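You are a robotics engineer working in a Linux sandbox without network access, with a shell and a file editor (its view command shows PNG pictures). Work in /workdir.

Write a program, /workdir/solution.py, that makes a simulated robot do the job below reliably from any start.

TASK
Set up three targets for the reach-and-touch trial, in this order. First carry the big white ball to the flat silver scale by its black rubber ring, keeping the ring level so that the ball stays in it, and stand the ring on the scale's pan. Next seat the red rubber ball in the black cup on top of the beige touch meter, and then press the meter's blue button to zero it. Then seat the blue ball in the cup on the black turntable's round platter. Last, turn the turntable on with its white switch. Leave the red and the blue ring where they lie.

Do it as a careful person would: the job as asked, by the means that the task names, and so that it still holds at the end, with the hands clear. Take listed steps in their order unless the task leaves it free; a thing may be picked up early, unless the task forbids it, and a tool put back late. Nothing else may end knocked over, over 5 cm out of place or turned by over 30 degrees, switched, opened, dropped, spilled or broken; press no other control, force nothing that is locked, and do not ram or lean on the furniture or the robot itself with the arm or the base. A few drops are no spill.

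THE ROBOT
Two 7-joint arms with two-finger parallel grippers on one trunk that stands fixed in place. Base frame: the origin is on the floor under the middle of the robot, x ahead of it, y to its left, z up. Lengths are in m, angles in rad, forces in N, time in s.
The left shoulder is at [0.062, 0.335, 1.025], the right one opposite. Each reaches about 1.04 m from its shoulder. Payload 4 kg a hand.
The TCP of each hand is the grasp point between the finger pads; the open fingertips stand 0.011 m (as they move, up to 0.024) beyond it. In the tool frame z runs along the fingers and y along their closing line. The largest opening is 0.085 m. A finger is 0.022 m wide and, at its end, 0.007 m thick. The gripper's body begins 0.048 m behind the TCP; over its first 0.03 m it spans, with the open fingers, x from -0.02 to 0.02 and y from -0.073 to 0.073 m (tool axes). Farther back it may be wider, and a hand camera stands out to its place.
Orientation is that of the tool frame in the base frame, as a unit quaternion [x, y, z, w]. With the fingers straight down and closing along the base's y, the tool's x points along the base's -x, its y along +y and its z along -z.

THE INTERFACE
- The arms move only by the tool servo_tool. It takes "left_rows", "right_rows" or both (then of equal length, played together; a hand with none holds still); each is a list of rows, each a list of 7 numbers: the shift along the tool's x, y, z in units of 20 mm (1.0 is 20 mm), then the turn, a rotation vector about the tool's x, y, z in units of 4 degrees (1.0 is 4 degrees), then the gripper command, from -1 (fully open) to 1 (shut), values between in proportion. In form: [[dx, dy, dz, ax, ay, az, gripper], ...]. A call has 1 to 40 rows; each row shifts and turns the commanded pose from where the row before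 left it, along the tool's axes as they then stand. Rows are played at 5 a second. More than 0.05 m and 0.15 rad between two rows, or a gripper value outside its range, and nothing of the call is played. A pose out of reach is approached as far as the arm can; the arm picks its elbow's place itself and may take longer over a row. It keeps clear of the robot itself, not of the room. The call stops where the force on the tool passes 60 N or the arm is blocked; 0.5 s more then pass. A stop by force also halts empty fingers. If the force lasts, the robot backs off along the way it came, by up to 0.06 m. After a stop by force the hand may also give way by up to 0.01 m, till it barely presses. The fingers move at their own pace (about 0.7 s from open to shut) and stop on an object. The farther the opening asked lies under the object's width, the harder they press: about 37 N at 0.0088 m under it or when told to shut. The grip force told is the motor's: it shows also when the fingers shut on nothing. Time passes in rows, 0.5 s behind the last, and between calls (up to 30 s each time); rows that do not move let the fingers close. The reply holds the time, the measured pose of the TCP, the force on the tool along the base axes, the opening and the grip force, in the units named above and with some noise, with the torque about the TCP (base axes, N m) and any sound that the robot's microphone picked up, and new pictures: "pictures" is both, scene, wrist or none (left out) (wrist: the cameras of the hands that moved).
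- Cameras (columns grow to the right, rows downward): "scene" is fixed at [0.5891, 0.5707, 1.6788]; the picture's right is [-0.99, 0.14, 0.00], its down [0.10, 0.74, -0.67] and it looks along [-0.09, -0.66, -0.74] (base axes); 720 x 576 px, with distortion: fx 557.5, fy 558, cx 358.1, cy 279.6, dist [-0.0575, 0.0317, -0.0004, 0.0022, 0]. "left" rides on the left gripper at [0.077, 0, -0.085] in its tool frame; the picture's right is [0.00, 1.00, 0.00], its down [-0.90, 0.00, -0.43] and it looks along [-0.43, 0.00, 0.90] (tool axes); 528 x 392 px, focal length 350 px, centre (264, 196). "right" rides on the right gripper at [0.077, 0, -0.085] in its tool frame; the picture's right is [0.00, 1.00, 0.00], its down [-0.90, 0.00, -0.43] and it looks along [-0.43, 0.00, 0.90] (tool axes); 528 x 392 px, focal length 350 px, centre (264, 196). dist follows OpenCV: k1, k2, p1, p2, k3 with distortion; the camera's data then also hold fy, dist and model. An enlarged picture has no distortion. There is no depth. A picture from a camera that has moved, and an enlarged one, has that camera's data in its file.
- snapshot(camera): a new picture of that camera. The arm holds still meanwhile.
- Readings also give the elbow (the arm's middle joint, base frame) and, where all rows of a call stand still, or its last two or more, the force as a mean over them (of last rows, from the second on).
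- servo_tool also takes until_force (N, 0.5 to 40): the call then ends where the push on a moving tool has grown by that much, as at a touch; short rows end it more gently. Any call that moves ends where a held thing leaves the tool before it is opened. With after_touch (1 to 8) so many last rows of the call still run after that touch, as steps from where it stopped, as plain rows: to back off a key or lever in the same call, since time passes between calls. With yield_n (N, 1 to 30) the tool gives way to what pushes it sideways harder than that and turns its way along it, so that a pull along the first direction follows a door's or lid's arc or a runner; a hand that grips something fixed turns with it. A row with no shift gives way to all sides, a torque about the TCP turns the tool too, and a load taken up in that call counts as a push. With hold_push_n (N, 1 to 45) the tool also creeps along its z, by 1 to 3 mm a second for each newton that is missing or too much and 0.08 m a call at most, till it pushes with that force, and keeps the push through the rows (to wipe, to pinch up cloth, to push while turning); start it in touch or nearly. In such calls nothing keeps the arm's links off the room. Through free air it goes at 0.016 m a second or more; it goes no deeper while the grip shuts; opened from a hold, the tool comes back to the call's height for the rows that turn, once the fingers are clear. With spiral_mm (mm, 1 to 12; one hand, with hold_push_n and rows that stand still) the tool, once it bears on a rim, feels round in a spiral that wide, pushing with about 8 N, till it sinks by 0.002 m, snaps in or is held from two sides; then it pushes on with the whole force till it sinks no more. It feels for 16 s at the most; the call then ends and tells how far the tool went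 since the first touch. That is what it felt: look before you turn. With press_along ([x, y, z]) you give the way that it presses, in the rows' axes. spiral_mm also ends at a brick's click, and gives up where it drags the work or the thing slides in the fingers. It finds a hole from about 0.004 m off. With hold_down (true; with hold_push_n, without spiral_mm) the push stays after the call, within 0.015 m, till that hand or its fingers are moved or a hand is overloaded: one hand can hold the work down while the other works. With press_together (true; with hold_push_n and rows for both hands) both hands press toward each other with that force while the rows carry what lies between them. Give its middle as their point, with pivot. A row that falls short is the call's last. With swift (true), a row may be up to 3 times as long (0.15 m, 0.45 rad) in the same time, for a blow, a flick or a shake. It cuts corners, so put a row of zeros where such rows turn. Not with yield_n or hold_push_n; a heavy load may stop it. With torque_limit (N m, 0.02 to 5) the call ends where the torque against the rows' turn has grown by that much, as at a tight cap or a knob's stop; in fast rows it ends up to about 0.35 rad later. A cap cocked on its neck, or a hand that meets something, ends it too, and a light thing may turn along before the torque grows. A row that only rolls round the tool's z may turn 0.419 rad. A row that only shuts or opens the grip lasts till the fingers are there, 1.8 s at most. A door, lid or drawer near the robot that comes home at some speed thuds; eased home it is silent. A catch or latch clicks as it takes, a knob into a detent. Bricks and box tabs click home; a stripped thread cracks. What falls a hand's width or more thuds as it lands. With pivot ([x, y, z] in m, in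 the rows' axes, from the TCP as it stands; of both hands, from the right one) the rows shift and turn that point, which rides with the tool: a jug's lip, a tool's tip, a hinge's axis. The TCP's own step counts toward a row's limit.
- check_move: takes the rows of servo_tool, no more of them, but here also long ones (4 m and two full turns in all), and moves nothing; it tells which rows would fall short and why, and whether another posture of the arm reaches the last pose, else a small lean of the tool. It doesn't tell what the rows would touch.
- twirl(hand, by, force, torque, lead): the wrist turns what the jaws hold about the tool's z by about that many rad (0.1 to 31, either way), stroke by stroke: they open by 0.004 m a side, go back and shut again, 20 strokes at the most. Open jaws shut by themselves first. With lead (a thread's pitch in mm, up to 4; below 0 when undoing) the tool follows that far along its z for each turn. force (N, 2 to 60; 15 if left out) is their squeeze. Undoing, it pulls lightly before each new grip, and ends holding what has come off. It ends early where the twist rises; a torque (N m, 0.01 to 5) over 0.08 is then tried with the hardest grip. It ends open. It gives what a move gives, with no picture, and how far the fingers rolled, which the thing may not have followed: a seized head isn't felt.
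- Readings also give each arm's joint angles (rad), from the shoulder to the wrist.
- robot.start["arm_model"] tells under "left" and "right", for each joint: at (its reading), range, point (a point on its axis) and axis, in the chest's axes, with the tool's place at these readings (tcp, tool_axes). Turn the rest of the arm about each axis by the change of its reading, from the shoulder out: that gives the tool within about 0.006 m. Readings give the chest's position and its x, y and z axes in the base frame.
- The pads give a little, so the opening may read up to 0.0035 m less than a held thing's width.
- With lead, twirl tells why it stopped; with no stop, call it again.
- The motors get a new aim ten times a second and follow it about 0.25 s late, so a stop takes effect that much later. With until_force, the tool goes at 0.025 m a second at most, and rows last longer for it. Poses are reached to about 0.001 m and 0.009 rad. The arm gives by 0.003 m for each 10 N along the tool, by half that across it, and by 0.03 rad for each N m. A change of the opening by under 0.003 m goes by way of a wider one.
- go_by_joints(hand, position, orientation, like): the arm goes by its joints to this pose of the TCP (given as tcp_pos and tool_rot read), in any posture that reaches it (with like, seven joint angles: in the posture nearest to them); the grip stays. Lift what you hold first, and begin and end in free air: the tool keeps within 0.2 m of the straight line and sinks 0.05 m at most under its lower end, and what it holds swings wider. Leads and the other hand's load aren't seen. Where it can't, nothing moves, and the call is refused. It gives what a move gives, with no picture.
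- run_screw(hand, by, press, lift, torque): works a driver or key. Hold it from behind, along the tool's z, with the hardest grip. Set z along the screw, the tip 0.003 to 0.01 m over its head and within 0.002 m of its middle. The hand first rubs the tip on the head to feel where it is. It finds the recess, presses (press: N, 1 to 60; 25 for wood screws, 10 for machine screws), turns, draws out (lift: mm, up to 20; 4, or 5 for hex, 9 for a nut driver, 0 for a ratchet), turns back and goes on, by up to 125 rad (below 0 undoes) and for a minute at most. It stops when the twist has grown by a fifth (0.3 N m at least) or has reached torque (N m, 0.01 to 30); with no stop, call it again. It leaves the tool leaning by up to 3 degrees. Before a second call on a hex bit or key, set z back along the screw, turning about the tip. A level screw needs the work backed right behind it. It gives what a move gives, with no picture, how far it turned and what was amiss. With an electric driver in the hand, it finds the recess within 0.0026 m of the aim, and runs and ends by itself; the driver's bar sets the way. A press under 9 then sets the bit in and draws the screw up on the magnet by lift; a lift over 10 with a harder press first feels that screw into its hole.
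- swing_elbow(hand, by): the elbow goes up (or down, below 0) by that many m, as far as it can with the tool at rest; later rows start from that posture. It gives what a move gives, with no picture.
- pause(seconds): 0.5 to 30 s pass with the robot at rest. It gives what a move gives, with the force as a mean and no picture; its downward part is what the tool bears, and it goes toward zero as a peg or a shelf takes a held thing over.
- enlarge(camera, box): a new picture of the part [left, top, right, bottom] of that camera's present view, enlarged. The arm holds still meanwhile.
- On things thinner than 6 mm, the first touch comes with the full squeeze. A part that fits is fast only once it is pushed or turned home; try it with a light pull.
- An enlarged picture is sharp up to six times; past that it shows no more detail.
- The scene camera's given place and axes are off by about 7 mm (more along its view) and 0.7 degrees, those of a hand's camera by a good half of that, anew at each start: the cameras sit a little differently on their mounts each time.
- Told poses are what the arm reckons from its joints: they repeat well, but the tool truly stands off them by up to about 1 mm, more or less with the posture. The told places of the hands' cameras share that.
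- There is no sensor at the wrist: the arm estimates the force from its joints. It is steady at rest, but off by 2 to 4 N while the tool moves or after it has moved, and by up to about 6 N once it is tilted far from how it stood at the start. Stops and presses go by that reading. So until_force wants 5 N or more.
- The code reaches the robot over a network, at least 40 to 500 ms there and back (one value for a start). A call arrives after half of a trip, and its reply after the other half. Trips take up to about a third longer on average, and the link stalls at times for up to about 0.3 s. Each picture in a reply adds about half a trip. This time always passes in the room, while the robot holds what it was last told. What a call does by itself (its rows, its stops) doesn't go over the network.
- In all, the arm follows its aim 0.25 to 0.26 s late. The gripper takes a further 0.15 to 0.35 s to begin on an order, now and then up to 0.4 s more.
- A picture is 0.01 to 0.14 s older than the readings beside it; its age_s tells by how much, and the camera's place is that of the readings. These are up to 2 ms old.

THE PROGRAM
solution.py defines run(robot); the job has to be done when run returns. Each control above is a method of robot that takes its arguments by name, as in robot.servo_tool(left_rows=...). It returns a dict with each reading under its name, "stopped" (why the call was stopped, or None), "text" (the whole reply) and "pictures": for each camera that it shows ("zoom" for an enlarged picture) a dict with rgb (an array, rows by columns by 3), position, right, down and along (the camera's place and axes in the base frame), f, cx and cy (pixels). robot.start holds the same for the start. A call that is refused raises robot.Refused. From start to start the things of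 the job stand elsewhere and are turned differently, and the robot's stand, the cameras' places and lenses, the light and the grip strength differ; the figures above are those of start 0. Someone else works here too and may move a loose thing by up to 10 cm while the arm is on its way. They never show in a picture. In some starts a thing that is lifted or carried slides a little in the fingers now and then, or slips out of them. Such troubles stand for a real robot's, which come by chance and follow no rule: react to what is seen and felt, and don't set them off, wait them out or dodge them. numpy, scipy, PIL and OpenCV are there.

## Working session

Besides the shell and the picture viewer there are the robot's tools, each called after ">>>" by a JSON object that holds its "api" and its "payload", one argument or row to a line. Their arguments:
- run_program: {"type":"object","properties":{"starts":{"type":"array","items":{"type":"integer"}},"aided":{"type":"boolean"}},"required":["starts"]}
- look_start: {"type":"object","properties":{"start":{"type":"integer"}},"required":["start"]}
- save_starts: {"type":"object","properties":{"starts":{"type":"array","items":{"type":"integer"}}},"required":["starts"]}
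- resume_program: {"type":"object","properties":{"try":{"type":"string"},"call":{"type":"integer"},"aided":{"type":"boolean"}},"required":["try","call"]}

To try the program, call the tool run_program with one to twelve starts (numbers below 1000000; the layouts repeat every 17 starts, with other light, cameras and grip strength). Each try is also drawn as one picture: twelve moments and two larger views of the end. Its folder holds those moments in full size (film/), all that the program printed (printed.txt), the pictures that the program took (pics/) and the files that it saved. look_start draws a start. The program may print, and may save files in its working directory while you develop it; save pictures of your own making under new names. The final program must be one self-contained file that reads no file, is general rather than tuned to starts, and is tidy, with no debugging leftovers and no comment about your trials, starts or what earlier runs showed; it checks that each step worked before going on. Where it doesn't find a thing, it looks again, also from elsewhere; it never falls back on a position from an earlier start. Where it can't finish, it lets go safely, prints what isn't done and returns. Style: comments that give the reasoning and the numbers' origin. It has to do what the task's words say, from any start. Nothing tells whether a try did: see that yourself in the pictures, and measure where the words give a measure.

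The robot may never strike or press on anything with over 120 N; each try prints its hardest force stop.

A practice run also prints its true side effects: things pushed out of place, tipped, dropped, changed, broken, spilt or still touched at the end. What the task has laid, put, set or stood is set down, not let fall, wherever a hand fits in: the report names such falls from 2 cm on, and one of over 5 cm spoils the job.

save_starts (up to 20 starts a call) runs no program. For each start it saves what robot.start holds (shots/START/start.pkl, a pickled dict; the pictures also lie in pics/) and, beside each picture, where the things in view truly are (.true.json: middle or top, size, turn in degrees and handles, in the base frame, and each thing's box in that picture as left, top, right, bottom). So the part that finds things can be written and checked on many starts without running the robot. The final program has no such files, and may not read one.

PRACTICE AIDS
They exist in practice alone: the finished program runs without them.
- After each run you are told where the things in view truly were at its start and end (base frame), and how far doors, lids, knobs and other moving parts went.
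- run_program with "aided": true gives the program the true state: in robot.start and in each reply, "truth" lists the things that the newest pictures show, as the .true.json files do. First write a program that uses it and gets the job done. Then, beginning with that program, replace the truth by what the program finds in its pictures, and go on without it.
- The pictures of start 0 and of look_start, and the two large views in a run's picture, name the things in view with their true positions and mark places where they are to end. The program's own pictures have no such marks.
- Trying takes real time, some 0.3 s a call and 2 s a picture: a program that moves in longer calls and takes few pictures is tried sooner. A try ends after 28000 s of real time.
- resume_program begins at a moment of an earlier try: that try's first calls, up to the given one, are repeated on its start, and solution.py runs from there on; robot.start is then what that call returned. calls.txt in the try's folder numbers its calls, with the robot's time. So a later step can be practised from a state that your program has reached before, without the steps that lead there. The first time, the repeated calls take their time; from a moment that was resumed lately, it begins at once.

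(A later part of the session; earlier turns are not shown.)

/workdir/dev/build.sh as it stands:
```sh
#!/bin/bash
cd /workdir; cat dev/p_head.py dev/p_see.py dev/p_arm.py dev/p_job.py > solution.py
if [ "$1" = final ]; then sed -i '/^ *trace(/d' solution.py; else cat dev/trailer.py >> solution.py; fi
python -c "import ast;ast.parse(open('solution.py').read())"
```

```bash
cd /workdir && sed -n 285,312p dev/p_job.py; cat dev/x9.py; cat dev/x6.py; cat dev/trailer.py; cat dev/x7.py
```

```text
                    name = hand.load.name
                    if name in self.known:
                        self.known[name] = at_height(hand.pose.position, self.known[name][2])
                    hand.release()
                elif hand.pose.position[2] < TABLE + 0.14:
                    hand.move(backed(hand.pose, WITHDRAW), 0.01)
                hand.rise()
                if hand.opening < OPEN:
                    hand.grip(OPEN)
            except (Trouble, self.robot.Refused) as trouble:
                print(f"The {hand.side} hand isn't clear: {trouble}")

    # ------------------------------------------------------------------------ white ball

    def face_scale(self):
        """Posts the left camera by the scale, at another place each time."""
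        self.left.travel(camera_pose(self.known["scale"].pan, 0.45, next(self.watch_yaws), 63))

    def watch_scale(self):
        """The pan as the left camera sees it now, with the white ball and its hand left out."""
        hand, view = self.right, self.left.look()
        ball = hand.load_at(hand.pose) if hand.load else [*self.known["white"], RADIUS["white"]]
        view.hide([*hand_spheres(hand.pose), ball])
        scale = find_scale(view, self.known["meter"], self.known.pop("scale"))
        if scale is None:
            raise Trouble("the scale isn't where it was")
        self.known["scale"] = scale
        return scale.pan

# practice only: lets each load go once on its way, to exercise the recovery
_carry, _move = Job.carry, Hand.move
DROPPED = set()
def carry(self, hand, goal, **options):
    name = hand.load.name
    if name in DROPPED or name == 'ring': return _carry(self, hand, goal, **options)
    DROPPED.add(name)
    rng = np.random.default_rng(int(abs(self.robot.start['left_tcp_pos'][0]) * 1e4) + len(DROPPED))
    share = rng.uniform(0.3, 1.0) if name == 'white' else rng.uniform(0.1, 0.8)
    def move(pose, step=0.03, **o):
        if apart(pose.position, hand.pose.position) < 0.02: return _move(hand, pose, step, **o)
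        _move(hand, between(hand.pose, pose, share), step, **o)
        hand.opening = hand.reading('width') + 0.002
        print('EXPDROP', name, round(share, 2), hand.pose.position)
        hand.play(hand.rows(between(hand.pose, pose, 0.05), 0.003), **o)
        hand.reply = self.robot.pause(seconds=1)
        raise Trouble('practice drop')
    hand.move = move
    try: _carry(self, hand, goal, **options)
    finally: del hand.move
Job.carry = carry

_find = Job.find_things
def _pre(self):
    # takes up the state after a real slip
    self.ring = self.right.pose.position
    self.right.release(); self.right.rise()
    _find(self)
    self.known['white'] = at_height(self.ring, 0.902); self.ring_home = off_home
Job.find_things = _pre
TRIES = 4
def _stop(self): raise Trouble('end of experiment')
Job.seat_red_ball = _stop


# ---- development only
trace = print
def run(robot, _run=run):
    import sys, json, builtins, traceback
    np.set_printoptions(precision=4, suppress=True, linewidth=200)
    log = open('log.txt', 'w', buffering=1); out = sys.stdout
    class Tee:
        def write(s, t):
            log.write(t)
            if t.startswith(('Trying', 'Not done', 'The ')): out.write(t[:200] + '\n')
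        def flush(s): pass
    sys.stdout = Tee()
    T = {}; N = [0]
    def note(r):
        for t in r.get('truth') or []:
            n = t['name']; c = np.array(t.get('centre', t.get('top')))
            if n not in ('white ball', 'red ball', 'blue ball', 'bench scale', 'touch probe'): continue
            if n in T and np.linalg.norm(T[n] - c) > 0.003: print('      truth', n, T[n], '->', c)
            T[n] = c
    note(robot.start)
    class Spy:
        def __getattr__(s, name):
            f = getattr(robot, name)
            if name in ('start', 'Refused'): return f
            def call(**k):
                N[0] += 1; r = f(**k)
                h = k.get('hand') or k.get('camera') or ('left' if 'left_rows' in k else 'right')
                if 'time' in r and name != 'check_move':
                    print(f"  {N[0]} {name[:5]} {h[0]} t{r['time']} p{r[h+'_tcp_pos']} w{r[h+'_width']} g{r[h+'_grasp_force']} F{r[h+'_contact_force']} q{np.round(r[h+'_joint angles'],2).tolist()}")
                    for l in r['text'].split('\n'):
                        if not l.startswith(('time', 'left_', 'right_', 'chest', 'right joints', 'left joints')): print('     >', l[:160])
                else: print(f"  {N[0]} {name} {h}")
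                note(r); return r
            return call
    try: _run(Spy())
    except Exception: traceback.print_exc(file=out); traceback.print_exc(file=log)
    sys.stdout = out

def run(robot):
    h = Hand(robot, "right")
    def ball():
        r = robot.snapshot(camera='right')
        return next(np.array(t['centre']) for t in r['truth'] if t['name'] == 'white ball')
    axes = tool_axes(15, 72)
    for depth, opening in [(0.002, OPEN), (0.004, OPEN), (0.004, 0.082), (0.004, 0.077), (0.006, OPEN), (0.006, 0.082), (0.006, 0.077), (0.009, OPEN), (0.009, 0.077), (0.012, 0.077)]:
        b = ball()
        pose = backed(Pose(b, axes), 0.0373 - depth)
        h.move(backed(pose, depth + 0.004))
        h.play(h.rows(pose, 0.001), until_force=40)
        w0, f0 = h.reading('width'), h.reading('contact_force')[2]
        h.grip(opening)
        w1, f1, g1 = h.reading('width'), h.reading('contact_force')[2], h.reading('grasp_force')
        d1 = (b - h.pose.position) @ axes[:, 2]
        h.play(h.rows(shifted(h.pose, 0.01 * UP), 0.005))
        out = []
        for k in range(4):
            bb = ball(); out.append(f"{(bb - h.pose.position) @ axes[:, 2]:.4f}/{h.reading('width')}")
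            if bb[2] < 0.901: break
            h.reply = robot.pause(seconds=3)
        if bb[2] > 0.901: h.play(h.rows(shifted(h.pose, (0.902 - bb[2]) * UP), 0.005))
        h.grip(OPEN)
        h.move(backed(h.pose, 0.02), 0.01)
        bb = ball()
        print('EXP', depth, opening, 'press', w0, f0, 'grip', w1, f1, g1, round(d1, 4), out, 'after', bb[2])
        if bb[2] > 0.905:
            print('EXP stuck', h.reading('width'))
            h.move(shifted(h.pose, (0.903 - bb[2]) * UP), 0.005)
            for k in range(6):
                h.grip(0); h.reply = robot.pause(seconds=2)
                print('EXP   squeeze', h.reading('width'))
                if h.reading('width') < 0.083: break
            h.grip(OPEN); h.move(backed(h.pose, 0.02), 0.01)
            if ball()[2] > 0.905: print('EXP still stuck'); return
```

```bash
cd /workdir && dev/build.sh final && wc -l solution.py && awk 'length>100' solution.py | wc -l && grep -n "trace\|truth\|open(" solution.py; cp solution.py dev/sol_035.py
```

```text
1303 solution.py
0
```

>>> {"api": "run_program", "payload": {
  "starts": [212,213,214,215,216,217,218,219,220,221,222,223],
  "aided": false
}}

```text
start 212: the program ran to its end; ended at 294 s after 139 calls; force stops 0; side effects: none; picture: runs/035_start212/film.png
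truly, at the start (base frame, m): rubber ball ring middle [0.71, -0.32, 0.857], turned -90.0 degrees; bench scale pan top [0.488, 0.008, 0.868], turned -90.0 degrees; red ball middle [0.52, -0.28, 0.88], turned -90.0 degrees; touch meter seat top [0.76, -0.07, 0.917], turned -90.0 degrees; zero button middle [0.629, -0.115, 0.909], slid to -0.0 (shut 0.0, open 0.004); blue ball middle [0.48, 0.18, 0.878], turned -90.0 degrees; turntable cup top [0.775, 0.145, 0.914], turned -90.0 degrees; turntable switch middle [0.622, 0.27, 0.905], turned to -25.0 degrees (shut -25.0, open 25.0); rubber ball ring middle [0.48, 0.18, 0.857], turned -90.0 degrees; bench scale tare button middle [0.384, -0.047, 0.869], slid to -0.0 (shut 0.0, open 0.002); bench scale middle [0.47, 0.008, 0.859], turned -90.0 degrees; speed dial middle [0.628, 0.12, 0.91], turned to -50.0 degrees (shut -50.0, open 50.0); touch meter switch middle [0.633, -0.022, 0.91], turned to 25.0 degrees (shut -25.0, open 25.0)
truly, at the end (base frame, m): rubber ball ring middle [0.489, 0.007, 0.875], turned -65.0 degrees; red ball middle [0.759, -0.07, 0.947], turned -76.0 degrees; touch meter seat top [0.76, -0.07, 0.917], turned -90.0 degrees; zero button middle [0.629, -0.115, 0.909], slid to -0.0 (shut 0.0, open 0.004); blue ball middle [0.783, 0.235, 0.941], turned 83.0 degrees; turntable cup top [0.785, 0.234, 0.914], turned 77.0 degrees; turntable switch middle [0.632, 0.27, 0.905], turned to 25.0 degrees (shut -25.0, open 25.0); roll timer switch middle [0.723, 0.455, 0.9], turned to -25.0 degrees (shut -25.0, open 25.0); reset button middle [0.73, 0.385, 0.899], slid to -0.0 (shut 0.0, open 0.004); rubber ball ring middle [0.52, -0.28, 0.857], turned -90.0 degrees; rubber ball ring middle [0.48, 0.18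, 0.857], turned -90.0 degrees; speed dial middle [0.628, 0.12, 0.91], turned to -50.0 degrees (shut -50.0, open 50.0); turntable platter middle [0.777, 0.197, 0.906], turned to 887.2 degrees (shut 0.0, open 360.0)
truly, parts that move: zero button slides from 0 (shut) to 4 (open) mm: -0 at the start, -0 to 4 on the way, -0 at the end; turntable switch turns from -25 (shut) to 25 (open) degrees: -25 at the start, -25 to 25 on the way, 25 at the end; bench scale tare button slides from 0 (shut) to 2 (open) mm: -0 at the start, -0 to -0 on the way, -0 at the end; speed dial turns from -50 (shut) to 50 (open) degrees: -50 at the start, -50 to -50 on the way, -50 at the end; touch meter switch turns from -25 (shut) to 25 (open) degrees: 25 at the start, 25 to 25 on the way, 25 at the end; turntable platter turns from 0 (shut) to 360 (open) degrees: 0 at the start, -0.1 to 887.2 on the way, 887.2 at the end; touch meter cup slides from -1 (shut) to 6 (open) mm: 0 at the start, 0 to 1.9 on the way, 0.8 at the end; reset button slides from 0 (shut) to 4 (open) mm: -0 at the start, -0 to -0 on the way, -0 at the end
Done: find the things
Trying to stand the white ball's ring on the scale: the white ball isn't where it was
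Done: stand the white ball's ring on the scale
Done: seat the red ball on the meter
Done: zero the meter
Done: seat the blue ball on the turntable
Done: switch the turntable on

start 213: the program ran to its end; ended at 252 s after 117 calls; force stops 0; side effects: none; picture: runs/035_start213/film.png
truly, at the start (base frame, m): rubber ball ring middle [0.66, -0.27, 0.857], turned -90.0 degrees; bench scale pan top [0.438, 0.056, 0.868], turned -90.0 degrees; red ball middle [0.47, -0.23, 0.88], turned -90.0 degrees; touch meter seat top [0.71, -0.02, 0.917], turned -90.0 degrees; zero button middle [0.579, -0.065, 0.909], slid to -0.0 (shut 0.0, open 0.004); blue ball middle [0.43, 0.23, 0.878], turned -90.0 degrees; turntable cup top [0.725, 0.195, 0.914], turned -90.0 degrees; turntable switch middle [0.572, 0.32, 0.905], turned to -25.0 degrees (shut -25.0, open 25.0); speed dial middle [0.578, 0.17, 0.91], turned to -50.0 degrees (shut -50.0, open 50.0); rubber ball ring middle [0.43, 0.23, 0.857], turned -90.0 degrees; bench scale middle [0.42, 0.056, 0.859], turned -90.0 degrees; touch meter switch middle [0.583, 0.028, 0.91], turned to 25.0 degrees (shut -25.0, open 25.0); bench scale tare button middle [0.334, 0.001, 0.869], slid to -0.0 (shut 0.0, open 0.002); rubber ball ring middle [0.47, -0.23, 0.857], turned -90.0 degrees; turntable platter middle [0.725, 0.232, 0.906], turned to 0.0 degrees (shut 0.0, open 360.0); reset button middle [0.68, 0.435, 0.899], slid to -0.0 (shut 0.0, open 0.004)
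truly, at the end (base frame, m): rubber ball ring middle [0.438, 0.056, 0.875], turned -55.0 degrees; red ball middle [0.71, -0.02, 0.947], turned -64.0 degrees; touch meter seat top [0.71, -0.02, 0.917], turned -90.0 degrees; zero button middle [0.579, -0.065, 0.909], slid to -0.0 (shut 0.0, open 0.004); blue ball middle [0.739, 0.197, 0.941], turned -6.0 degrees; turntable cup top [0.74, 0.198, 0.914], turned -70.0 degrees; turntable switch middle [0.582, 0.32, 0.905], turned to 25.0 degrees (shut -25.0, open 25.0); reset button middle [0.68, 0.435, 0.899], slid to -0.0 (shut 0.0, open 0.004); roll timer switch middle [0.673, 0.505, 0.9], turned to -25.0 degrees (shut -25.0, open 25.0); touch probe middle [0.41, 0.565, 0.86], turned -90.0 degrees; speed dial middle [0.578, 0.17, 0.91], turned to -50.0 degrees (shut -50.0, open 50.0); turntable platter middle [0.728, 0.233, 0.906], turned to 739.9 degrees (shut 0.0, open 360.0); rubber ball ring middle [0.47, -0.23, 0.857], turned -90.0 degrees; rubber ball ring middle [0.43, 0.23, 0.857], turned -90.0 degrees
truly, parts that move: zero button slides from 0 (shut) to 4 (open) mm: -0 at the start, -0 to 3.7 on the way, -0 at the end; turntable switch turns from -25 (shut) to 25 (open) degrees: -25 at the start, -25 to 25 on the way, 25 at the end; speed dial turns from -50 (shut) to 50 (open) degrees: -50 at the start, -50 to -50 on the way, -50 at the end; touch meter switch turns from -25 (shut) to 25 (open) degrees: 25 at the start, 25 to 25 on the way, 25 at the end; bench scale tare button slides from 0 (shut) to 2 (open) mm: -0 at the start, -0 to -0 on the way, -0 at the end; turntable platter turns from 0 (shut) to 360 (open) degrees: 0 at the start, 0 to 739.9 on the way, 739.9 at the end; reset button slides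 from 0 (shut) to 4 (open) mm: -0 at the start, -0 to -0 on the way, -0 at the end; touch meter cup slides from -1 (shut) to 6 (open) mm: 0 at the start, 0 to 1.3 on the way, 0.8 at the end
Done: find the things
Done: stand the white ball's ring on the scale
Done: seat the red ball on the meter
Done: zero the meter
Done: seat the blue ball on the turntable
Done: switch the turntable on

start 214: the program ran to its end; ended at 249 s after 118 calls; force stops 0; side effects: none; picture: runs/035_start214/film.png
truly, at the start (base frame, m): rubber ball ring middle [0.76, -0.32, 0.857], turned -90.0 degrees; bench scale pan top [0.538, -0.095, 0.868], turned -90.0 degrees; red ball middle [0.57, -0.28, 0.88], turned -90.0 degrees; touch meter seat top [0.81, -0.07, 0.917], turned -90.0 degrees; zero button middle [0.679, -0.115, 0.909], slid to -0.0 (shut 0.0, open 0.004); blue ball middle [0.53, 0.18, 0.878], turned -90.0 degrees; turntable cup top [0.825, 0.145, 0.914], turned -90.0 degrees; turntable switch middle [0.672, 0.27, 0.905], turned to -25.0 degrees (shut -25.0, open 25.0); rubber ball ring middle [0.53, 0.18, 0.857], turned -90.0 degrees; speed dial middle [0.678, 0.12, 0.91], turned to -50.0 degrees (shut -50.0, open 50.0); touch meter switch middle [0.683, -0.022, 0.91], turned to 25.0 degrees (shut -25.0, open 25.0); bench scale middle [0.52, -0.095, 0.859], turned -90.0 degrees; bench scale tare button middle [0.434, -0.15, 0.869], slid to -0.0 (shut 0.0, open 0.002); touch probe middle [0.51, 0.414, 0.86], turned -90.0 degrees
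truly, at the end (base frame, m): rubber ball ring middle [0.539, -0.096, 0.875], turned -75.0 degrees; red ball middle [0.811, -0.07, 0.947], turned -77.0 degrees; touch meter seat top [0.81, -0.07, 0.917], turned -90.0 degrees; zero button middle [0.679, -0.115, 0.909], slid to -0.0 (shut 0.0, open 0.004); blue ball middle [0.84, 0.233, 0.941], turned 74.0 degrees; turntable cup top [0.84, 0.232, 0.914], turned 70.0 degrees; turntable switch middle [0.682, 0.27, 0.905], turned to 25.0 degrees (shut -25.0, open 25.0); touch probe middle [0.51, 0.414, 0.86], turned -90.0 degrees; roll timer switch middle [0.773, 0.455, 0.9], turned to -25.0 degrees (shut -25.0, open 25.0); rubber ball ring middle [0.57, -0.28, 0.857], turned -90.0 degrees; reset button middle [0.78, 0.385, 0.899], slid to -0.0 (shut 0.0, open 0.004); rubber ball ring middle [0.53, 0.18, 0.857], turned -90.0 degrees; white ball middle [0.539, -0.096, 0.92], turned -73.0 degrees; speed dial middle [0.678, 0.12, 0.91], turned to -50.0 degrees (shut -50.0, open 50.0); bench scale tare button middle [0.434, -0.15, 0.869], slid to -0.0 (shut 0.0, open 0.002); turntable platter middle [0.828, 0.197, 0.906], turned to 880.4 degrees (shut 0.0, open 360.0)
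truly, parts that move: zero button slides from 0 (shut) to 4 (open) mm: -0 at the start, -0 to 4 on the way, -0 at the end; turntable switch turns from -25 (shut) to 25 (open) degrees: -25 at the start, -25 to 25 on the way, 25 at the end; speed dial turns from -50 (shut) to 50 (open) degrees: -50 at the start, -50 to -50 on the way, -50 at the end; touch meter switch turns from -25 (shut) to 25 (open) degrees: 25 at the start, 25 to 25 on the way, 25 at the end; bench scale tare button slides from 0 (shut) to 2 (open) mm: -0 at the start, -0 to -0 on the way, -0 at the end; turntable platter turns from 0 (shut) to 360 (open) degrees: 0 at the start, 0 to 880.4 on the way, 880.4 at the end; touch meter cup slides from -1 (shut) to 6 (open) mm: 0 at the start, 0 to 2.3 on the way, 0.8 at the end; reset button slides from 0 (shut) to 4 (open) mm: -0 at the start, -0 to -0 on the way, -0 at the end
Done: find the things
Done: stand the white ball's ring on the scale
Done: seat the red ball on the meter
Done: zero the meter
Done: seat the blue ball on the turntable
Done: switch the turntable on

start 215: the program ran to its end; ended at 239 s after 120 calls; force stops 0; side effects: none; picture: runs/035_start215/film.png
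truly, at the start (base frame, m): rubber ball ring middle [0.71, -0.27, 0.857], turned -90.0 degrees; bench scale pan top [0.488, 0.065, 0.868], turned -90.0 degrees; red ball middle [0.52, -0.23, 0.88], turned -90.0 degrees; touch meter seat top [0.76, -0.02, 0.917], turned -90.0 degrees; zero button middle [0.629, -0.065, 0.909], slid to -0.0 (shut 0.0, open 0.004); blue ball middle [0.48, 0.23, 0.878], turned -90.0 degrees; turntable cup top [0.775, 0.195, 0.914], turned -90.0 degrees; turntable switch middle [0.622, 0.32, 0.905], turned to -25.0 degrees (shut -25.0, open 25.0); rubber ball ring middle [0.48, 0.23, 0.857], turned -90.0 degrees; bench scale tare button middle [0.384, 0.01, 0.869], slid to -0.0 (shut 0.0, open 0.002); bench scale middle [0.47, 0.065, 0.859], turned -90.0 degrees; speed dial middle [0.628, 0.17, 0.91], turned to -50.0 degrees (shut -50.0, open 50.0)
truly, at the end (base frame, m): rubber ball ring middle [0.49, 0.067, 0.875], turned -66.0 degrees; red ball middle [0.759, -0.021, 0.947], turned -79.0 degrees; touch meter seat top [0.76, -0.02, 0.917], turned -90.0 degrees; zero button middle [0.629, -0.065, 0.909], slid to -0.0 (shut 0.0, open 0.004); blue ball middle [0.777, 0.194, 0.941], turned -87.0 degrees; turntable cup top [0.776, 0.195, 0.914], turned -89.0 degrees; turntable switch middle [0.632, 0.32, 0.905], turned to 25.0 degrees (shut -25.0, open 25.0); roll timer switch middle [0.723, 0.505, 0.9], turned to -25.0 degrees (shut -25.0, open 25.0); reset button middle [0.73, 0.435, 0.899], slid to -0.0 (shut 0.0, open 0.004); rubber ball ring middle [0.52, -0.23, 0.857], turned -90.0 degrees; speed dial middle [0.628, 0.17, 0.91], turned to -50.0 degrees (shut -50.0, open 50.0); turntable platter middle [0.775, 0.232, 0.906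], turned to 721.2 degrees (shut 0.0, open 360.0)
truly, parts that move: zero button slides from 0 (shut) to 4 (open) mm: -0 at the start, -0 to 4 on the way, -0 at the end; turntable switch turns from -25 (shut) to 25 (open) degrees: -25 at the start, -25 to 25 on the way, 25 at the end; bench scale tare button slides from 0 (shut) to 2 (open) mm: -0 at the start, -0 to -0 on the way, -0 at the end; speed dial turns from -50 (shut) to 50 (open) degrees: -50 at the start, -50 to -50 on the way, -50 at the end; touch meter switch turns from -25 (shut) to 25 (open) degrees: 25 at the start, 25 to 25 on the way, 25 at the end; turntable platter turns from 0 (shut) to 360 (open) degrees: 0 at the start, 0 to 721.2 on the way, 721.2 at the end; touch meter cup slides from -1 (shut) to 6 (open) mm: 0 at the start, 0 to 1.5 on the way, 0.8 at the end; reset button slides from 0 (shut) to 4 (open) mm: -0 at the start, -0 to -0 on the way, -0 at the end
Done: find the things
Done: stand the white ball's ring on the scale
Done: seat the red ball on the meter
Done: zero the meter
Done: seat the blue ball on the turntable
Done: switch the turntable on

start 216: the program ran to its end; ended at 270 s after 120 calls; force stops 0; side effects: none; picture: runs/035_start216/film.png
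truly, at the start (base frame, m): rubber ball ring middle [0.76, -0.27, 0.857], turned -90.0 degrees; bench scale pan top [0.538, 0.016, 0.868], turned -90.0 degrees; red ball middle [0.57, -0.23, 0.88], turned -90.0 degrees; touch meter seat top [0.81, -0.02, 0.917], turned -90.0 degrees; zero button middle [0.679, -0.065, 0.909], slid to -0.0 (shut 0.0, open 0.004); blue ball middle [0.53, 0.23, 0.878], turned -90.0 degrees; turntable cup top [0.825, 0.195, 0.914], turned -90.0 degrees; turntable switch middle [0.672, 0.32, 0.905], turned to -25.0 degrees (shut -25.0, open 25.0); bench scale tare button middle [0.434, -0.039, 0.869], slid to -0.0 (shut 0.0, open 0.002); rubber ball ring middle [0.53, 0.23, 0.857], turned -90.0 degrees; rubber ball ring middle [0.57, -0.23, 0.857], turned -90.0 degrees; bench scale middle [0.52, 0.016, 0.859], turned -90.0 degrees; speed dial middle [0.678, 0.17, 0.91], turned to -50.0 degrees (shut -50.0, open 50.0); touch meter switch middle [0.683, 0.028, 0.91], turned to 25.0 degrees (shut -25.0, open 25.0); white ball middle [0.76, -0.27, 0.902], turned -90.0 degrees
truly, at the end (base frame, m): rubber ball ring middle [0.541, 0.015, 0.875], turned -75.0 degrees; red ball middle [0.811, -0.019, 0.947], turned -79.0 degrees; touch meter seat top [0.81, -0.02, 0.917], turned -90.0 degrees; zero button middle [0.679, -0.065, 0.909], slid to -0.0 (shut 0.0, open 0.004); blue ball middle [0.796, 0.276, 0.941], turned 125.0 degrees; turntable cup top [0.8, 0.277, 0.914], turned 124.0 degrees; turntable switch middle [0.682, 0.32, 0.905], turned to 25.0 degrees (shut -25.0, open 25.0); touch probe middle [0.51, 0.525, 0.86], turned -90.0 degrees; reset button middle [0.78, 0.435, 0.899], slid to -0.0 (shut 0.0, open 0.004); rubber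 ball ring middle [0.57, -0.23, 0.857], turned -90.0 degrees; rubber ball ring middle [0.53, 0.23, 0.857], turned -90.0 degrees; speed dial middle [0.678, 0.17, 0.91], turned to -50.0 degrees (shut -50.0, open 50.0); turntable platter middle [0.821, 0.246, 0.906], turned to 933.7 degrees (shut 0.0, open 360.0)
truly, parts that move: zero button slides from 0 (shut) to 4 (open) mm: -0 at the start, -0 to 4 on the way, -0 at the end; turntable switch turns from -25 (shut) to 25 (open) degrees: -25 at the start, -25 to 25 on the way, 25 at the end; bench scale tare button slides from 0 (shut) to 2 (open) mm: -0 at the start, -0 to -0 on the way, -0 at the end; speed dial turns from -50 (shut) to 50 (open) degrees: -50 at the start, -50 to -50 on the way, -50 at the end; touch meter switch turns from -25 (shut) to 25 (open) degrees: 25 at the start, 25 to 25 on the way, 25 at the end; turntable platter turns from 0 (shut) to 360 (open) degrees: 0 at the start, 0 to 933.7 on the way, 933.7 at the end; touch meter cup slides from -1 (shut) to 6 (open) mm: 0 at the start, 0 to 0.8 on the way, 0.8 at the end; reset button slides from 0 (shut) to 4 (open) mm: -0 at the start, -0 to -0 on the way, -0 at the end
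Done: find the things
Done: stand the white ball's ring on the scale
Done: seat the red ball on the meter
Done: zero the meter
Done: seat the blue ball on the turntable
Done: switch the turntable on

start 217: the program ran to its end; ended at 257 s after 118 calls; force stops 0; side effects: none; picture: runs/035_start217/film.png
truly, at the start (base frame, m): rubber ball ring middle [0.71, -0.27, 0.857], turned -90.0 degrees; bench scale pan top [0.419, -0.02, 0.868], turned -90.0 degrees; red ball middle [0.52, -0.23, 0.88], turned -90.0 degrees; touch meter seat top [0.76, -0.02, 0.917], turned -90.0 degrees; zero button middle [0.629, -0.065, 0.909], slid to -0.0 (shut 0.0, open 0.004); blue ball middle [0.48, 0.23, 0.878], turned -90.0 degrees; turntable cup top [0.775, 0.195, 0.914], turned -90.0 degrees; turntable switch middle [0.622, 0.32, 0.905], turned to -25.0 degrees (shut -25.0, open 25.0); rubber ball ring middle [0.48, 0.23, 0.857], turned -90.0 degrees; speed dial middle [0.628, 0.17, 0.91], turned to -50.0 degrees (shut -50.0, open 50.0); bench scale middle [0.401, -0.02, 0.859], turned -90.0 degrees; touch meter switch middle [0.633, 0.028, 0.91], turned to 25.0 degrees (shut -25.0, open 25.0); bench scale tare button middle [0.315, -0.075, 0.869], slid to -0.0 (shut 0.0, open 0.002); touch probe middle [0.391, 0.489, 0.86], turned -90.0 degrees
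truly, at the end (base frame, m): rubber ball ring middle [0.419, -0.019, 0.875], turned -51.0 degrees; bench scale pan top [0.419, -0.02, 0.868], turned -90.0 degrees; red ball middle [0.761, -0.022, 0.947], turned -79.0 degrees; touch meter seat top [0.76, -0.02, 0.917], turned -90.0 degrees; zero button middle [0.629, -0.065, 0.909], slid to -0.0 (shut 0.0, open 0.004); blue ball middle [0.787, 0.284, 0.941], turned 74.0 degrees; turntable cup top [0.79, 0.282, 0.914], turned 71.0 degrees; turntable switch middle [0.632, 0.32, 0.905], turned to 25.0 degrees (shut -25.0, open 25.0); roll timer switch middle [0.723, 0.505, 0.9], turned to -25.0 degrees (shut -25.0, open 25.0); reset button middle [0.73, 0.435, 0.899], slid to -0.0 (shut 0.0, open 0.004); touch probe middle [0.391, 0.489, 0.86], turned -90.0 degrees; wooden ball middle [0.652, 0.649, 0.879], turned -90.0 degrees; rubber ball ring middle [0.52, -0.23, 0.857], turned -90.0 degrees; rubber ball ring middle [0.48, 0.23, 0.857], turned -90.0 degrees; speed dial middle [0.628, 0.17, 0.91], turned to -50.0 degrees (shut -50.0, open 50.0); turntable platter middle [0.778, 0.247, 0.906], turned to 881.3 degrees (shut 0.0, open 360.0)
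truly, parts that move: zero button slides from 0 (shut) to 4 (open) mm: -0 at the start, -0 to 4 on the way, -0 at the end; turntable switch turns from -25 (shut) to 25 (open) degrees: -25 at the start, -25 to 25 on the way, 25 at the end; speed dial turns from -50 (shut) to 50 (open) degrees: -50 at the start, -50 to -50 on the way, -50 at the end; touch meter switch turns from -25 (shut) to 25 (open) degrees: 25 at the start, 25 to 25 on the way, 25 at the end; bench scale tare button slides from 0 (shut) to 2 (open) mm: -0 at the start, -0 to -0 on the way, -0 at the end; turntable platter turns from 0 (shut) to 360 (open) degrees: 0 at the start, -0.1 to 881.3 on the way, 881.3 at the end; touch meter cup slides from -1 (shut) to 6 (open) mm: 0 at the start, 0 to 2.1 on the way, 0.8 at the end; reset button slides from 0 (shut) to 4 (open) mm: -0 at the start, -0 to -0 on the way, -0 at the end
Done: find the things
Done: stand the white ball's ring on the scale
Done: seat the red ball on the meter
Done: zero the meter
Done: seat the blue ball on the turntable
Done: switch the turntable on

start 218: the program ran to its end; ended at 254 s after 120 calls; force stops 0; side effects: none; picture: runs/035_start218/film.png
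truly, at the start (base frame, m): rubber ball ring middle [0.66, -0.27, 0.857], turned -90.0 degrees; bench scale pan top [0.438, -0.056, 0.868], turned -90.0 degrees; red ball middle [0.47, -0.23, 0.88], turned -90.0 degrees; touch meter seat top [0.71, -0.02, 0.917], turned -90.0 degrees; zero button middle [0.579, -0.065, 0.909], slid to -0.0 (shut 0.0, open 0.004); blue ball middle [0.43, 0.23, 0.878], turned -90.0 degrees; turntable cup top [0.725, 0.195, 0.914], turned -90.0 degrees; turntable switch middle [0.572, 0.32, 0.905], turned to -25.0 degrees (shut -25.0, open 25.0); rubber ball ring middle [0.43, 0.23, 0.857], turned -90.0 degrees; speed dial middle [0.578, 0.17, 0.91], turned to -50.0 degrees (shut -50.0, open 50.0); touch meter switch middle [0.583, 0.028, 0.91], turned to 25.0 degrees (shut -25.0, open 25.0); bench scale middle [0.42, -0.056, 0.859], turned -90.0 degrees
truly, at the end (base frame, m): rubber ball ring middle [0.44, -0.057, 0.875], turned -65.0 degrees; red ball middle [0.711, -0.021, 0.947], turned -64.0 degrees; touch meter seat top [0.71, -0.02, 0.917], turned -90.0 degrees; zero button middle [0.579, -0.065, 0.909], slid to -0.0 (shut 0.0, open 0.004); blue ball middle [0.766, 0.257, 0.941], turned 85.0 degrees; turntable cup top [0.767, 0.256, 0.914], turned 22.0 degrees; turntable switch middle [0.582, 0.32, 0.905], turned to 25.0 degrees (shut -25.0, open 25.0); reset button middle [0.68, 0.435, 0.899], slid to -0.0 (shut 0.0, open 0.004); touch probe middle [0.41, 0.453, 0.86], turned -90.0 degrees; turntable platter middle [0.732, 0.243, 0.906], turned to 831.6 degrees (shut 0.0, open 360.0); speed dial middle [0.578, 0.17, 0.91], turned to -50.0 degrees (shut -50.0, open 50.0); rubber ball ring middle [0.47, -0.23, 0.857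], turned -90.0 degrees; rubber ball ring middle [0.43, 0.23, 0.857], turned -90.0 degrees
truly, parts that move: zero button slides from 0 (shut) to 4 (open) mm: -0 at the start, -0 to 4 on the way, -0 at the end; turntable switch turns from -25 (shut) to 25 (open) degrees: -25 at the start, -25 to 25 on the way, 25 at the end; speed dial turns from -50 (shut) to 50 (open) degrees: -50 at the start, -50 to -50 on the way, -50 at the end; touch meter switch turns from -25 (shut) to 25 (open) degrees: 25 at the start, 25 to 25 on the way, 25 at the end; turntable platter turns from 0 (shut) to 360 (open) degrees: 0 at the start, -0.1 to 831.6 on the way, 831.6 at the end; touch meter cup slides from -1 (shut) to 6 (open) mm: 0 at the start, 0 to 2.3 on the way, 0.8 at the end; bench scale tare button slides from 0 (shut) to 2 (open) mm: -0 at the start, -0 to -0 on the way, -0 at the end; reset button slides from 0 (shut) to 4 (open) mm: -0 at the start, -0 to -0 on the way, -0 at the end
Done: find the things
Done: stand the white ball's ring on the scale
Done: seat the red ball on the meter
Done: zero the meter
Done: seat the blue ball on the turntable
Done: switch the turntable on

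start 219: the program ran to its end; ended at 248 s after 123 calls; force stops 0; side effects: none; picture: runs/035_start219/film.png
truly, at the start (base frame, m): rubber ball ring middle [0.66, -0.32, 0.857], turned -90.0 degrees; bench scale pan top [0.438, -0.116, 0.868], turned -90.0 degrees; red ball middle [0.47, -0.28, 0.88], turned -90.0 degrees; touch meter seat top [0.71, -0.07, 0.917], turned -90.0 degrees; zero button middle [0.579, -0.115, 0.909], slid to -0.0 (shut 0.0, open 0.004); blue ball middle [0.43, 0.18, 0.878], turned -90.0 degrees; turntable cup top [0.725, 0.145, 0.914], turned -90.0 degrees; turntable switch middle [0.572, 0.27, 0.905], turned to -25.0 degrees (shut -25.0, open 25.0); speed dial middle [0.578, 0.12, 0.91], turned to -50.0 degrees (shut -50.0, open 50.0); rubber ball ring middle [0.43, 0.18, 0.857], turned -90.0 degrees; touch meter switch middle [0.583, -0.022, 0.91], turned to 25.0 degrees (shut -25.0, open 25.0); turntable platter middle [0.725, 0.182, 0.906], turned to 0.0 degrees (shut 0.0, open 360.0); touch probe middle [0.41, 0.393, 0.86], turned -90.0 degrees; bench scale middle [0.42, -0.116, 0.859], turned -90.0 degrees; touch meter cup middle [0.71, -0.07, 0.92], slid to 0.0 (shut -0.001, open 0.006); roll timer switch middle [0.673, 0.455, 0.9], turned to -25.0 degrees (shut -25.0, open 25.0)
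truly, at the end (base frame, m): rubber ball ring middle [0.438, -0.114, 0.875], turned -65.0 degrees; red ball middle [0.709, -0.071, 0.947], turned -45.0 degrees; touch meter seat top [0.71, -0.07, 0.917], turned -90.0 degrees; zero button middle [0.579, -0.115, 0.909], slid to -0.0 (shut 0.0, open 0.004); blue ball middle [0.733, 0.144, 0.941], turned -34.0 degrees; turntable cup top [0.728, 0.145, 0.914], turned -86.0 degrees; turntable switch middle [0.582, 0.27, 0.905], turned to 25.0 degrees (shut -25.0, open 25.0); roll timer switch middle [0.673, 0.455, 0.9], turned to -25.0 degrees (shut -25.0, open 25.0); reset button middle [0.68, 0.385, 0.899], slid to -0.0 (shut 0.0, open 0.004); touch probe middle [0.41, 0.393, 0.86], turned -90.0 degrees; rubber ball ring middle [0.47, -0.28, 0.857], turned -90.0 degrees; turntable platter middle [0.726, 0.182, 0.906], turned to 724.0 degrees (shut 0.0, open 360.0); speed dial middle [0.578, 0.12, 0.91], turned to -50.0 degrees (shut -50.0, open 50.0); rubber ball ring middle [0.43, 0.18, 0.857], turned -90.0 degrees; white ball middle [0.438, -0.114, 0.92], turned -62.0 degrees
truly, parts that move: zero button slides from 0 (shut) to 4 (open) mm: -0 at the start, -0 to 4 on the way, -0 at the end; turntable switch turns from -25 (shut) to 25 (open) degrees: -25 at the start, -25 to 25 on the way, 25 at the end; speed dial turns from -50 (shut) to 50 (open) degrees: -50 at the start, -50 to -50 on the way, -50 at the end; touch meter switch turns from -25 (shut) to 25 (open) degrees: 25 at the start, 25 to 25 on the way, 25 at the end; turntable platter turns from 0 (shut) to 360 (open) degrees: 0 at the start, 0 to 724 on the way, 724 at the end; touch meter cup slides from -1 (shut) to 6 (open) mm: 0 at the start,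 0 to 1.6 on the way, 0.8 at the end; roll timer switch turns from -25 (shut) to 25 (open) degrees: -25 at the start, -25 to -25 on the way, -25 at the end; reset button slides from 0 (shut) to 4 (open) mm: -0 at the start, -0 to -0 on the way, -0 at the end
Done: find the things
Done: stand the white ball's ring on the scale
Done: seat the red ball on the meter
Done: zero the meter
Done: seat the blue ball on the turntable
Done: switch the turntable on

start 220: the program ran to its end; ended at 307 s after 149 calls; force stops 0; side effects: ball ring was dropped, not set down; rubber ball ring was let fall 6 cm into its place; picture: runs/035_start220/film.png
truly, at the start (base frame, m): rubber ball ring middle [0.71, -0.27, 0.857], turned -90.0 degrees; bench scale pan top [0.488, -0.083, 0.868], turned -90.0 degrees; red ball middle [0.52, -0.23, 0.88], turned -90.0 degrees; touch meter seat top [0.76, -0.02, 0.917], turned -90.0 degrees; zero button middle [0.629, -0.065, 0.909], slid to -0.0 (shut 0.0, open 0.004); blue ball middle [0.48, 0.23, 0.878], turned -90.0 degrees; turntable cup top [0.775, 0.195, 0.914], turned -90.0 degrees; turntable switch middle [0.622, 0.32, 0.905], turned to -25.0 degrees (shut -25.0, open 25.0); rubber ball ring middle [0.48, 0.23, 0.857], turned -90.0 degrees; speed dial middle [0.628, 0.17, 0.91], turned to -50.0 degrees (shut -50.0, open 50.0); touch meter switch middle [0.633, 0.028, 0.91], turned to 25.0 degrees (shut -25.0, open 25.0)
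truly, at the end (base frame, m): rubber ball ring middle [0.694, -0.293, 0.857], turned -90.0 degrees; bench scale pan top [0.488, -0.083, 0.868], turned -90.0 degrees; red ball middle [0.52, -0.23, 0.88], turned -90.0 degrees; touch meter seat top [0.76, -0.02, 0.917], turned -90.0 degrees; zero button middle [0.629, -0.065, 0.909], slid to -0.0 (shut 0.0, open 0.004); blue ball middle [0.48, 0.23, 0.878], turned -90.0 degrees; turntable cup top [0.775, 0.195, 0.914], turned -90.0 degrees; turntable switch middle [0.622, 0.32, 0.905], turned to -25.0 degrees (shut -25.0, open 25.0); reset button middle [0.73, 0.435, 0.899], slid to -0.0 (shut 0.0, open 0.004); roll timer switch middle [0.723, 0.505, 0.9], turned to -25.0 degrees (shut -25.0, open 25.0); bench scale middle [0.47, -0.083, 0.859], turned -90.0 degrees; touch meter switch middle [0.633, 0.028, 0.91], turned to 25.0 degrees (shut -25.0, open 25.0); bench scale tare button middle [0.384, -0.138, 0.869], slid to -0.0 (shut 0.0, open 0.002); turntable platter middle [0.775, 0.232, 0.906], turned to 0.0 degrees (shut 0.0, open 360.0); speed dial middle [0.628, 0.17, 0.91], turned to -50.0 degrees (shut -50.0, open 50.0); touch probe middle [0.46, 0.426, 0.86], turned -90.0 degrees
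truly, parts that move: zero button slides from 0 (shut) to 4 (open) mm: -0 at the start, -0 to -0 on the way, -0 at the end; turntable switch turns from -25 (shut) to 25 (open) degrees: -25 at the start, -25 to -25 on the way, -25 at the end; speed dial turns from -50 (shut) to 50 (open) degrees: -50 at the start, -50 to -50 on the way, -50 at the end; touch meter switch turns from -25 (shut) to 25 (open) degrees: 25 at the start, 25 to 25 on the way, 25 at the end; turntable platter turns from 0 (shut) to 360 (open) degrees: 0 at the start, 0 to 0 on the way, 0 at the end; touch meter cup slides from -1 (shut) to 6 (open) mm: 0 at the start, 0 to 0 on the way, 0 at the end; reset button slides from 0 (shut) to 4 (open) mm: -0 at the start, -0 to -0 on the way, -0 at the end; bench scale tare button slides from 0 (shut) to 2 (open) mm: -0 at the start, -0 to -0 on the way, -0 at the end
Done: find the things
Trying to stand the white ball's ring on the scale: the right hand was stopped: stopped in row 1 (right hand): the held thing left the tool; the commanded pose is now the measured one
Trying to stand the white ball's ring on the scale: not found anywhere: white
Trying to stand the white ball's ring on the scale: not found anywhere: white
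Trying to stand the white ball's ring on the scale: not found anywhere: white
Trying to stand the white ball's ring on the scale: not found anywhere: white
Trying to stand the white ball's ring on the scale: not found anywhere: white
Not done: stand the white ball's ring on the scale; seat the red ball on the meter; zero the meter; seat the blue ball on the turntable; switch the turntable on

start 221: the program ran to its end; ended at 552 s after 243 calls; force stops 0; side effects: none; picture: runs/035_start221/film.png
truly, at the start (base frame, m): rubber ball ring middle [0.76, -0.32, 0.857], turned -90.0 degrees; bench scale pan top [0.538, -0.103, 0.868], turned -90.0 degrees; red ball middle [0.57, -0.28, 0.88], turned -90.0 degrees; touch meter seat top [0.81, -0.07, 0.917], turned -90.0 degrees; zero button middle [0.679, -0.115, 0.909], slid to -0.0 (shut 0.0, open 0.004); blue ball middle [0.53, 0.18, 0.878], turned -90.0 degrees; turntable cup top [0.825, 0.145, 0.914], turned -90.0 degrees; turntable switch middle [0.672, 0.27, 0.905], turned to -25.0 degrees (shut -25.0, open 25.0); rubber ball ring middle [0.53, 0.18, 0.857], turned -90.0 degrees; bench scale tare button middle [0.434, -0.158, 0.869], slid to -0.0 (shut 0.0, open 0.002); speed dial middle [0.678, 0.12, 0.91], turned to -50.0 degrees (shut -50.0, open 50.0); touch probe middle [0.51, 0.406, 0.86], turned -90.0 degrees; bench scale middle [0.52, -0.103, 0.859], turned -90.0 degrees; touch meter switch middle [0.683, -0.022, 0.91], turned to 25.0 degrees (shut -25.0, open 25.0); rubber ball ring middle [0.57, -0.28, 0.857], turned -90.0 degrees
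truly, at the end (base frame, m): rubber ball ring middle [0.54, -0.103, 0.875], turned -69.0 degrees; red ball middle [0.812, -0.069, 0.947], turned -76.0 degrees; touch meter seat top [0.81, -0.07, 0.917], turned -90.0 degrees; zero button middle [0.679, -0.115, 0.909], slid to -0.0 (shut 0.0, open 0.004); blue ball middle [0.788, 0.16, 0.941], turned -145.0 degrees; turntable cup top [0.787, 0.166, 0.914], turned -148.0 degrees; turntable switch middle [0.682, 0.27, 0.905], turned to 25.0 degrees (shut -25.0, open 25.0); touch probe middle [0.51, 0.406, 0.86], turned -90.0 degrees; rubber ball ring middle [0.57, -0.28, 0.857], turned -90.0 degrees; reset button middle [0.78, 0.385, 0.899], slid to -0.0 (shut 0.0, open 0.004); rubber ball ring middle [0.53, 0.18, 0.857], turned -90.0 degrees; white ball middle [0.54, -0.103, 0.92], turned -32.0 degrees; bench scale tare button middle [0.434, -0.158, 0.869], slid to -0.0 (shut 0.0, open 0.002); speed dial middle [0.678, 0.12, 0.91], turned to -50.0 degrees (shut -50.0, open 50.0); turntable platter middle [0.819, 0.186, 0.906], turned to 1022.1 degrees (shut 0.0, open 360.0)
truly, parts that move: zero button slides from 0 (shut) to 4 (open) mm: -0 at the start, -0 to 4 on the way, -0 at the end; turntable switch turns from -25 (shut) to 25 (open) degrees: -25 at the start, -25 to 25 on the way, 25 at the end; bench scale tare button slides from 0 (shut) to 2 (open) mm: -0 at the start, -0 to -0 on the way, -0 at the end; speed dial turns from -50 (shut) to 50 (open) degrees: -50 at the start, -50 to -50 on the way, -50 at the end; touch meter switch turns from -25 (shut) to 25 (open) degrees: 25 at the start, 25 to 25 on the way, 25 at the end; turntable platter turns from 0 (shut) to 360 (open) degrees: 0 at the start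, 0 to 1022.1 on the way, 1022.1 at the end; touch meter cup slides from -1 (shut) to 6 (open) mm: 0 at the start, 0 to 2.4 on the way, 0.8 at the end; reset button slides from 0 (shut) to 4 (open) mm: -0 at the start, -0 to -0 on the way, -0 at the end
Done: find the things
Trying to stand the white ball's ring on the scale: the right hand was stopped: stopped in row 7 (right hand): the held thing left the tool; the commanded pose is now the measured one
Trying to stand the white ball's ring on the scale: the right hand was stopped: stopped in row 7 (right hand): the held thing left the tool; the commanded pose is now the measured one
Done: stand the white ball's ring on the scale
Done: seat the red ball on the meter
Done: zero the meter
Done: seat the blue ball on the turntable
Done: switch the turntable on

start 222: the program ran to its end; ended at 378 s after 209 calls; force stops 0; side effects: rubber ball ring was let fall 4 cm into its place; picture: runs/035_start222/film.png
truly, at the start (base frame, m): rubber ball ring middle [0.71, -0.27, 0.857], turned -90.0 degrees; bench scale pan top [0.488, 0.068, 0.868], turned -90.0 degrees; red ball middle [0.52, -0.23, 0.88], turned -90.0 degrees; touch meter seat top [0.76, -0.02, 0.917], turned -90.0 degrees; zero button middle [0.629, -0.065, 0.909], slid to -0.0 (shut 0.0, open 0.004); blue ball middle [0.48, 0.23, 0.878], turned -90.0 degrees; turntable cup top [0.775, 0.195, 0.914], turned -90.0 degrees; turntable switch middle [0.622, 0.32, 0.905], turned to -25.0 degrees (shut -25.0, open 25.0); rubber ball ring middle [0.48, 0.23, 0.857], turned -90.0 degrees; speed dial middle [0.628, 0.17, 0.91], turned to -50.0 degrees (shut -50.0, open 50.0); bench scale middle [0.47, 0.068, 0.859], turned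 -90.0 degrees; bench scale tare button middle [0.384, 0.013, 0.869], slid to -0.0 (shut 0.0, open 0.002); touch meter switch middle [0.633, 0.028, 0.91], turned to 25.0 degrees (shut -25.0, open 25.0); rubber ball ring middle [0.52, -0.23, 0.857], turned -90.0 degrees; turntable platter middle [0.775, 0.232, 0.906], turned to 0.0 degrees (shut 0.0, open 360.0)
truly, at the end (base frame, m): rubber ball ring middle [0.71, -0.271, 0.857], turned -91.0 degrees; bench scale pan top [0.488, 0.068, 0.868], turned -90.0 degrees; red ball middle [0.52, -0.23, 0.88], turned -90.0 degrees; touch meter seat top [0.76, -0.02, 0.917], turned -90.0 degrees; zero button middle [0.629, -0.065, 0.909], slid to -0.0 (shut 0.0, open 0.004); blue ball middle [0.48, 0.23, 0.878], turned -90.0 degrees; turntable cup top [0.775, 0.195, 0.914], turned -90.0 degrees; turntable switch middle [0.622, 0.32, 0.905], turned to -25.0 degrees (shut -25.0, open 25.0); white ball middle [1.014, -0.142, 0.9], turned 99.0 degrees; touch meter plug middle [1.048, -0.04, 0.93], turned -90.0 degrees; touch meter cord middle [0.945, -0.025, 0.859]; touch meter cup middle [0.76, -0.02, 0.92], slid to 0.0 (shut -0.001, open 0.006); lens cap middle [0.92, 0.055, 0.902], turned -88.0 degrees; camera lens middle [0.92, 0.055, 0.877], turned -88.0 degrees; lens cap middle [0.95, 0.12, 0.895], turned -98.0 degrees; touch probe middle [0.46, 0.577, 0.86], turned -90.0 degrees
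truly, parts that move: zero button slides from 0 (shut) to 4 (open) mm: -0 at the start, -0 to -0 on the way, -0 at the end; turntable switch turns from -25 (shut) to 25 (open) degrees: -25 at the start, -25 to -25 on the way, -25 at the end; speed dial turns from -50 (shut) to 50 (open) degrees: -50 at the start, -50 to -50 on the way, -50 at the end; bench scale tare button slides from 0 (shut) to 2 (open) mm: -0 at the start, -0 to -0 on the way, -0 at the end; touch meter switch turns from -25 (shut) to 25 (open) degrees: 25 at the start, 25 to 25 on the way, 25 at the end; turntable platter turns from 0 (shut) to 360 (open) degrees: 0 at the start, 0 to 0 on the way, 0 at the end; touch meter cup slides from -1 (shut) to 6 (open) mm: 0 at the start, 0 to 0 on the way, 0 at the end
Done: find the things
Trying to stand the white ball's ring on the scale: the right hand was stopped: stopped in row 9 (right hand): the held thing left the tool; the commanded pose is now the measured one
Trying to stand the white ball's ring on the scale: the right hand was stopped: stopped in row 4 (right hand): the held thing left the tool; the commanded pose is now the measured one
Trying to stand the white ball's ring on the scale: the right hand was stopped: stopped in row 4 (right hand): the held thing left the tool; the commanded pose is now the measured one
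Trying to stand the white ball's ring on the scale: the fingers get no hold on the white ball
Trying to stand the white ball's ring on the scale: the fingers get no hold on the white ball
Trying to stand the white ball's ring on the scale: the right hand was stopped: stopped in row 4 (right hand): the held thing left the tool; the commanded pose is now the measured one
Not done: stand the white ball's ring on the scale; seat the red ball on the meter; zero the meter; seat the blue ball on the turntable; switch the turntable on

start 223: the program ran to its end; ended at 248 s after 121 calls; force stops 0; side effects: none; picture: runs/035_start223/film.png
truly, at the start (base frame, m): rubber ball ring middle [0.66, -0.37, 0.857], turned -90.0 degrees; bench scale pan top [0.438, -0.075, 0.868], turned -90.0 degrees; red ball middle [0.47, -0.33, 0.88], turned -90.0 degrees; touch meter seat top [0.71, -0.12, 0.917], turned -90.0 degrees; zero button middle [0.579, -0.165, 0.909], slid to -0.0 (shut 0.0, open 0.004); blue ball middle [0.43, 0.13, 0.878], turned -90.0 degrees; turntable cup top [0.725, 0.095, 0.914], turned -90.0 degrees; turntable switch middle [0.572, 0.22, 0.905], turned to -25.0 degrees (shut -25.0, open 25.0); rubber ball ring middle [0.43, 0.13, 0.857], turned -90.0 degrees; speed dial middle [0.578, 0.07, 0.91], turned to -50.0 degrees (shut -50.0, open 50.0); bench scale middle [0.42, -0.075, 0.859], turned -90.0 degrees; bench scale tare button middle [0.334, -0.13, 0.869], slid to -0.0 (shut 0.0, open 0.002); touch meter switch middle [0.583, -0.072, 0.91], turned to 25.0 degrees (shut -25.0, open 25.0); turntable platter middle [0.725, 0.132, 0.906], turned to 0.0 degrees (shut 0.0, open 360.0)
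truly, at the end (base frame, m): rubber ball ring middle [0.441, -0.077, 0.875], turned -55.0 degrees; red ball middle [0.709, -0.121, 0.947], turned -42.0 degrees; touch meter seat top [0.71, -0.12, 0.917], turned -90.0 degrees; zero button middle [0.579, -0.165, 0.909], slid to -0.0 (shut 0.0, open 0.004); blue ball middle [0.769, 0.154, 0.941], turned 37.0 degrees; turntable cup top [0.769, 0.15, 0.914], turned 13.0 degrees; turntable switch middle [0.582, 0.22, 0.905], turned to 25.0 degrees (shut -25.0, open 25.0); roll timer switch middle [0.673, 0.405, 0.9], turned to -25.0 degrees (shut -25.0, open 25.0); touch probe middle [0.41, 0.434, 0.86], turned -90.0 degrees; rubber ball ring middle [0.47, -0.33, 0.857], turned -90.0 degrees; touch meter cup middle [0.71, -0.12, 0.919], slid to 0.0008 (shut -0.001, open 0.006); turntable platter middle [0.733, 0.142, 0.906], turned to 822.7 degrees (shut 0.0, open 360.0); touch meter switch middle [0.583, -0.072, 0.91], turned to 25.0 degrees (shut -25.0, open 25.0)
truly, parts that move: zero button slides from 0 (shut) to 4 (open) mm: -0 at the start, -0 to 4 on the way, -0 at the end; turntable switch turns from -25 (shut) to 25 (open) degrees: -25 at the start, -25 to 25 on the way, 25 at the end; speed dial turns from -50 (shut) to 50 (open) degrees: -50 at the start, -50 to -50 on the way, -50 at the end; bench scale tare button slides from 0 (shut) to 2 (open) mm: -0 at the start, -0 to -0 on the way, -0 at the end; touch meter switch turns from -25 (shut) to 25 (open) degrees: 25 at the start, 25 to 25 on the way, 25 at the end; turntable platter turns from 0 (shut) to 360 (open) degrees: 0 at the start, 0 to 822.7 on the way, 822.7 at the end; touch meter cup slides from -1 (shut) to 6 (open) mm: 0 at the start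, 0 to 2.2 on the way, 0.8 at the end; roll timer switch turns from -25 (shut) to 25 (open) degrees: -25 at the start, -25 to -25 on the way, -25 at the end
Done: find the things
Done: stand the white ball's ring on the scale
Done: seat the red ball on the meter
Done: zero the meter
Done: seat the blue ball on the turntable
Done: switch the turntable on
```

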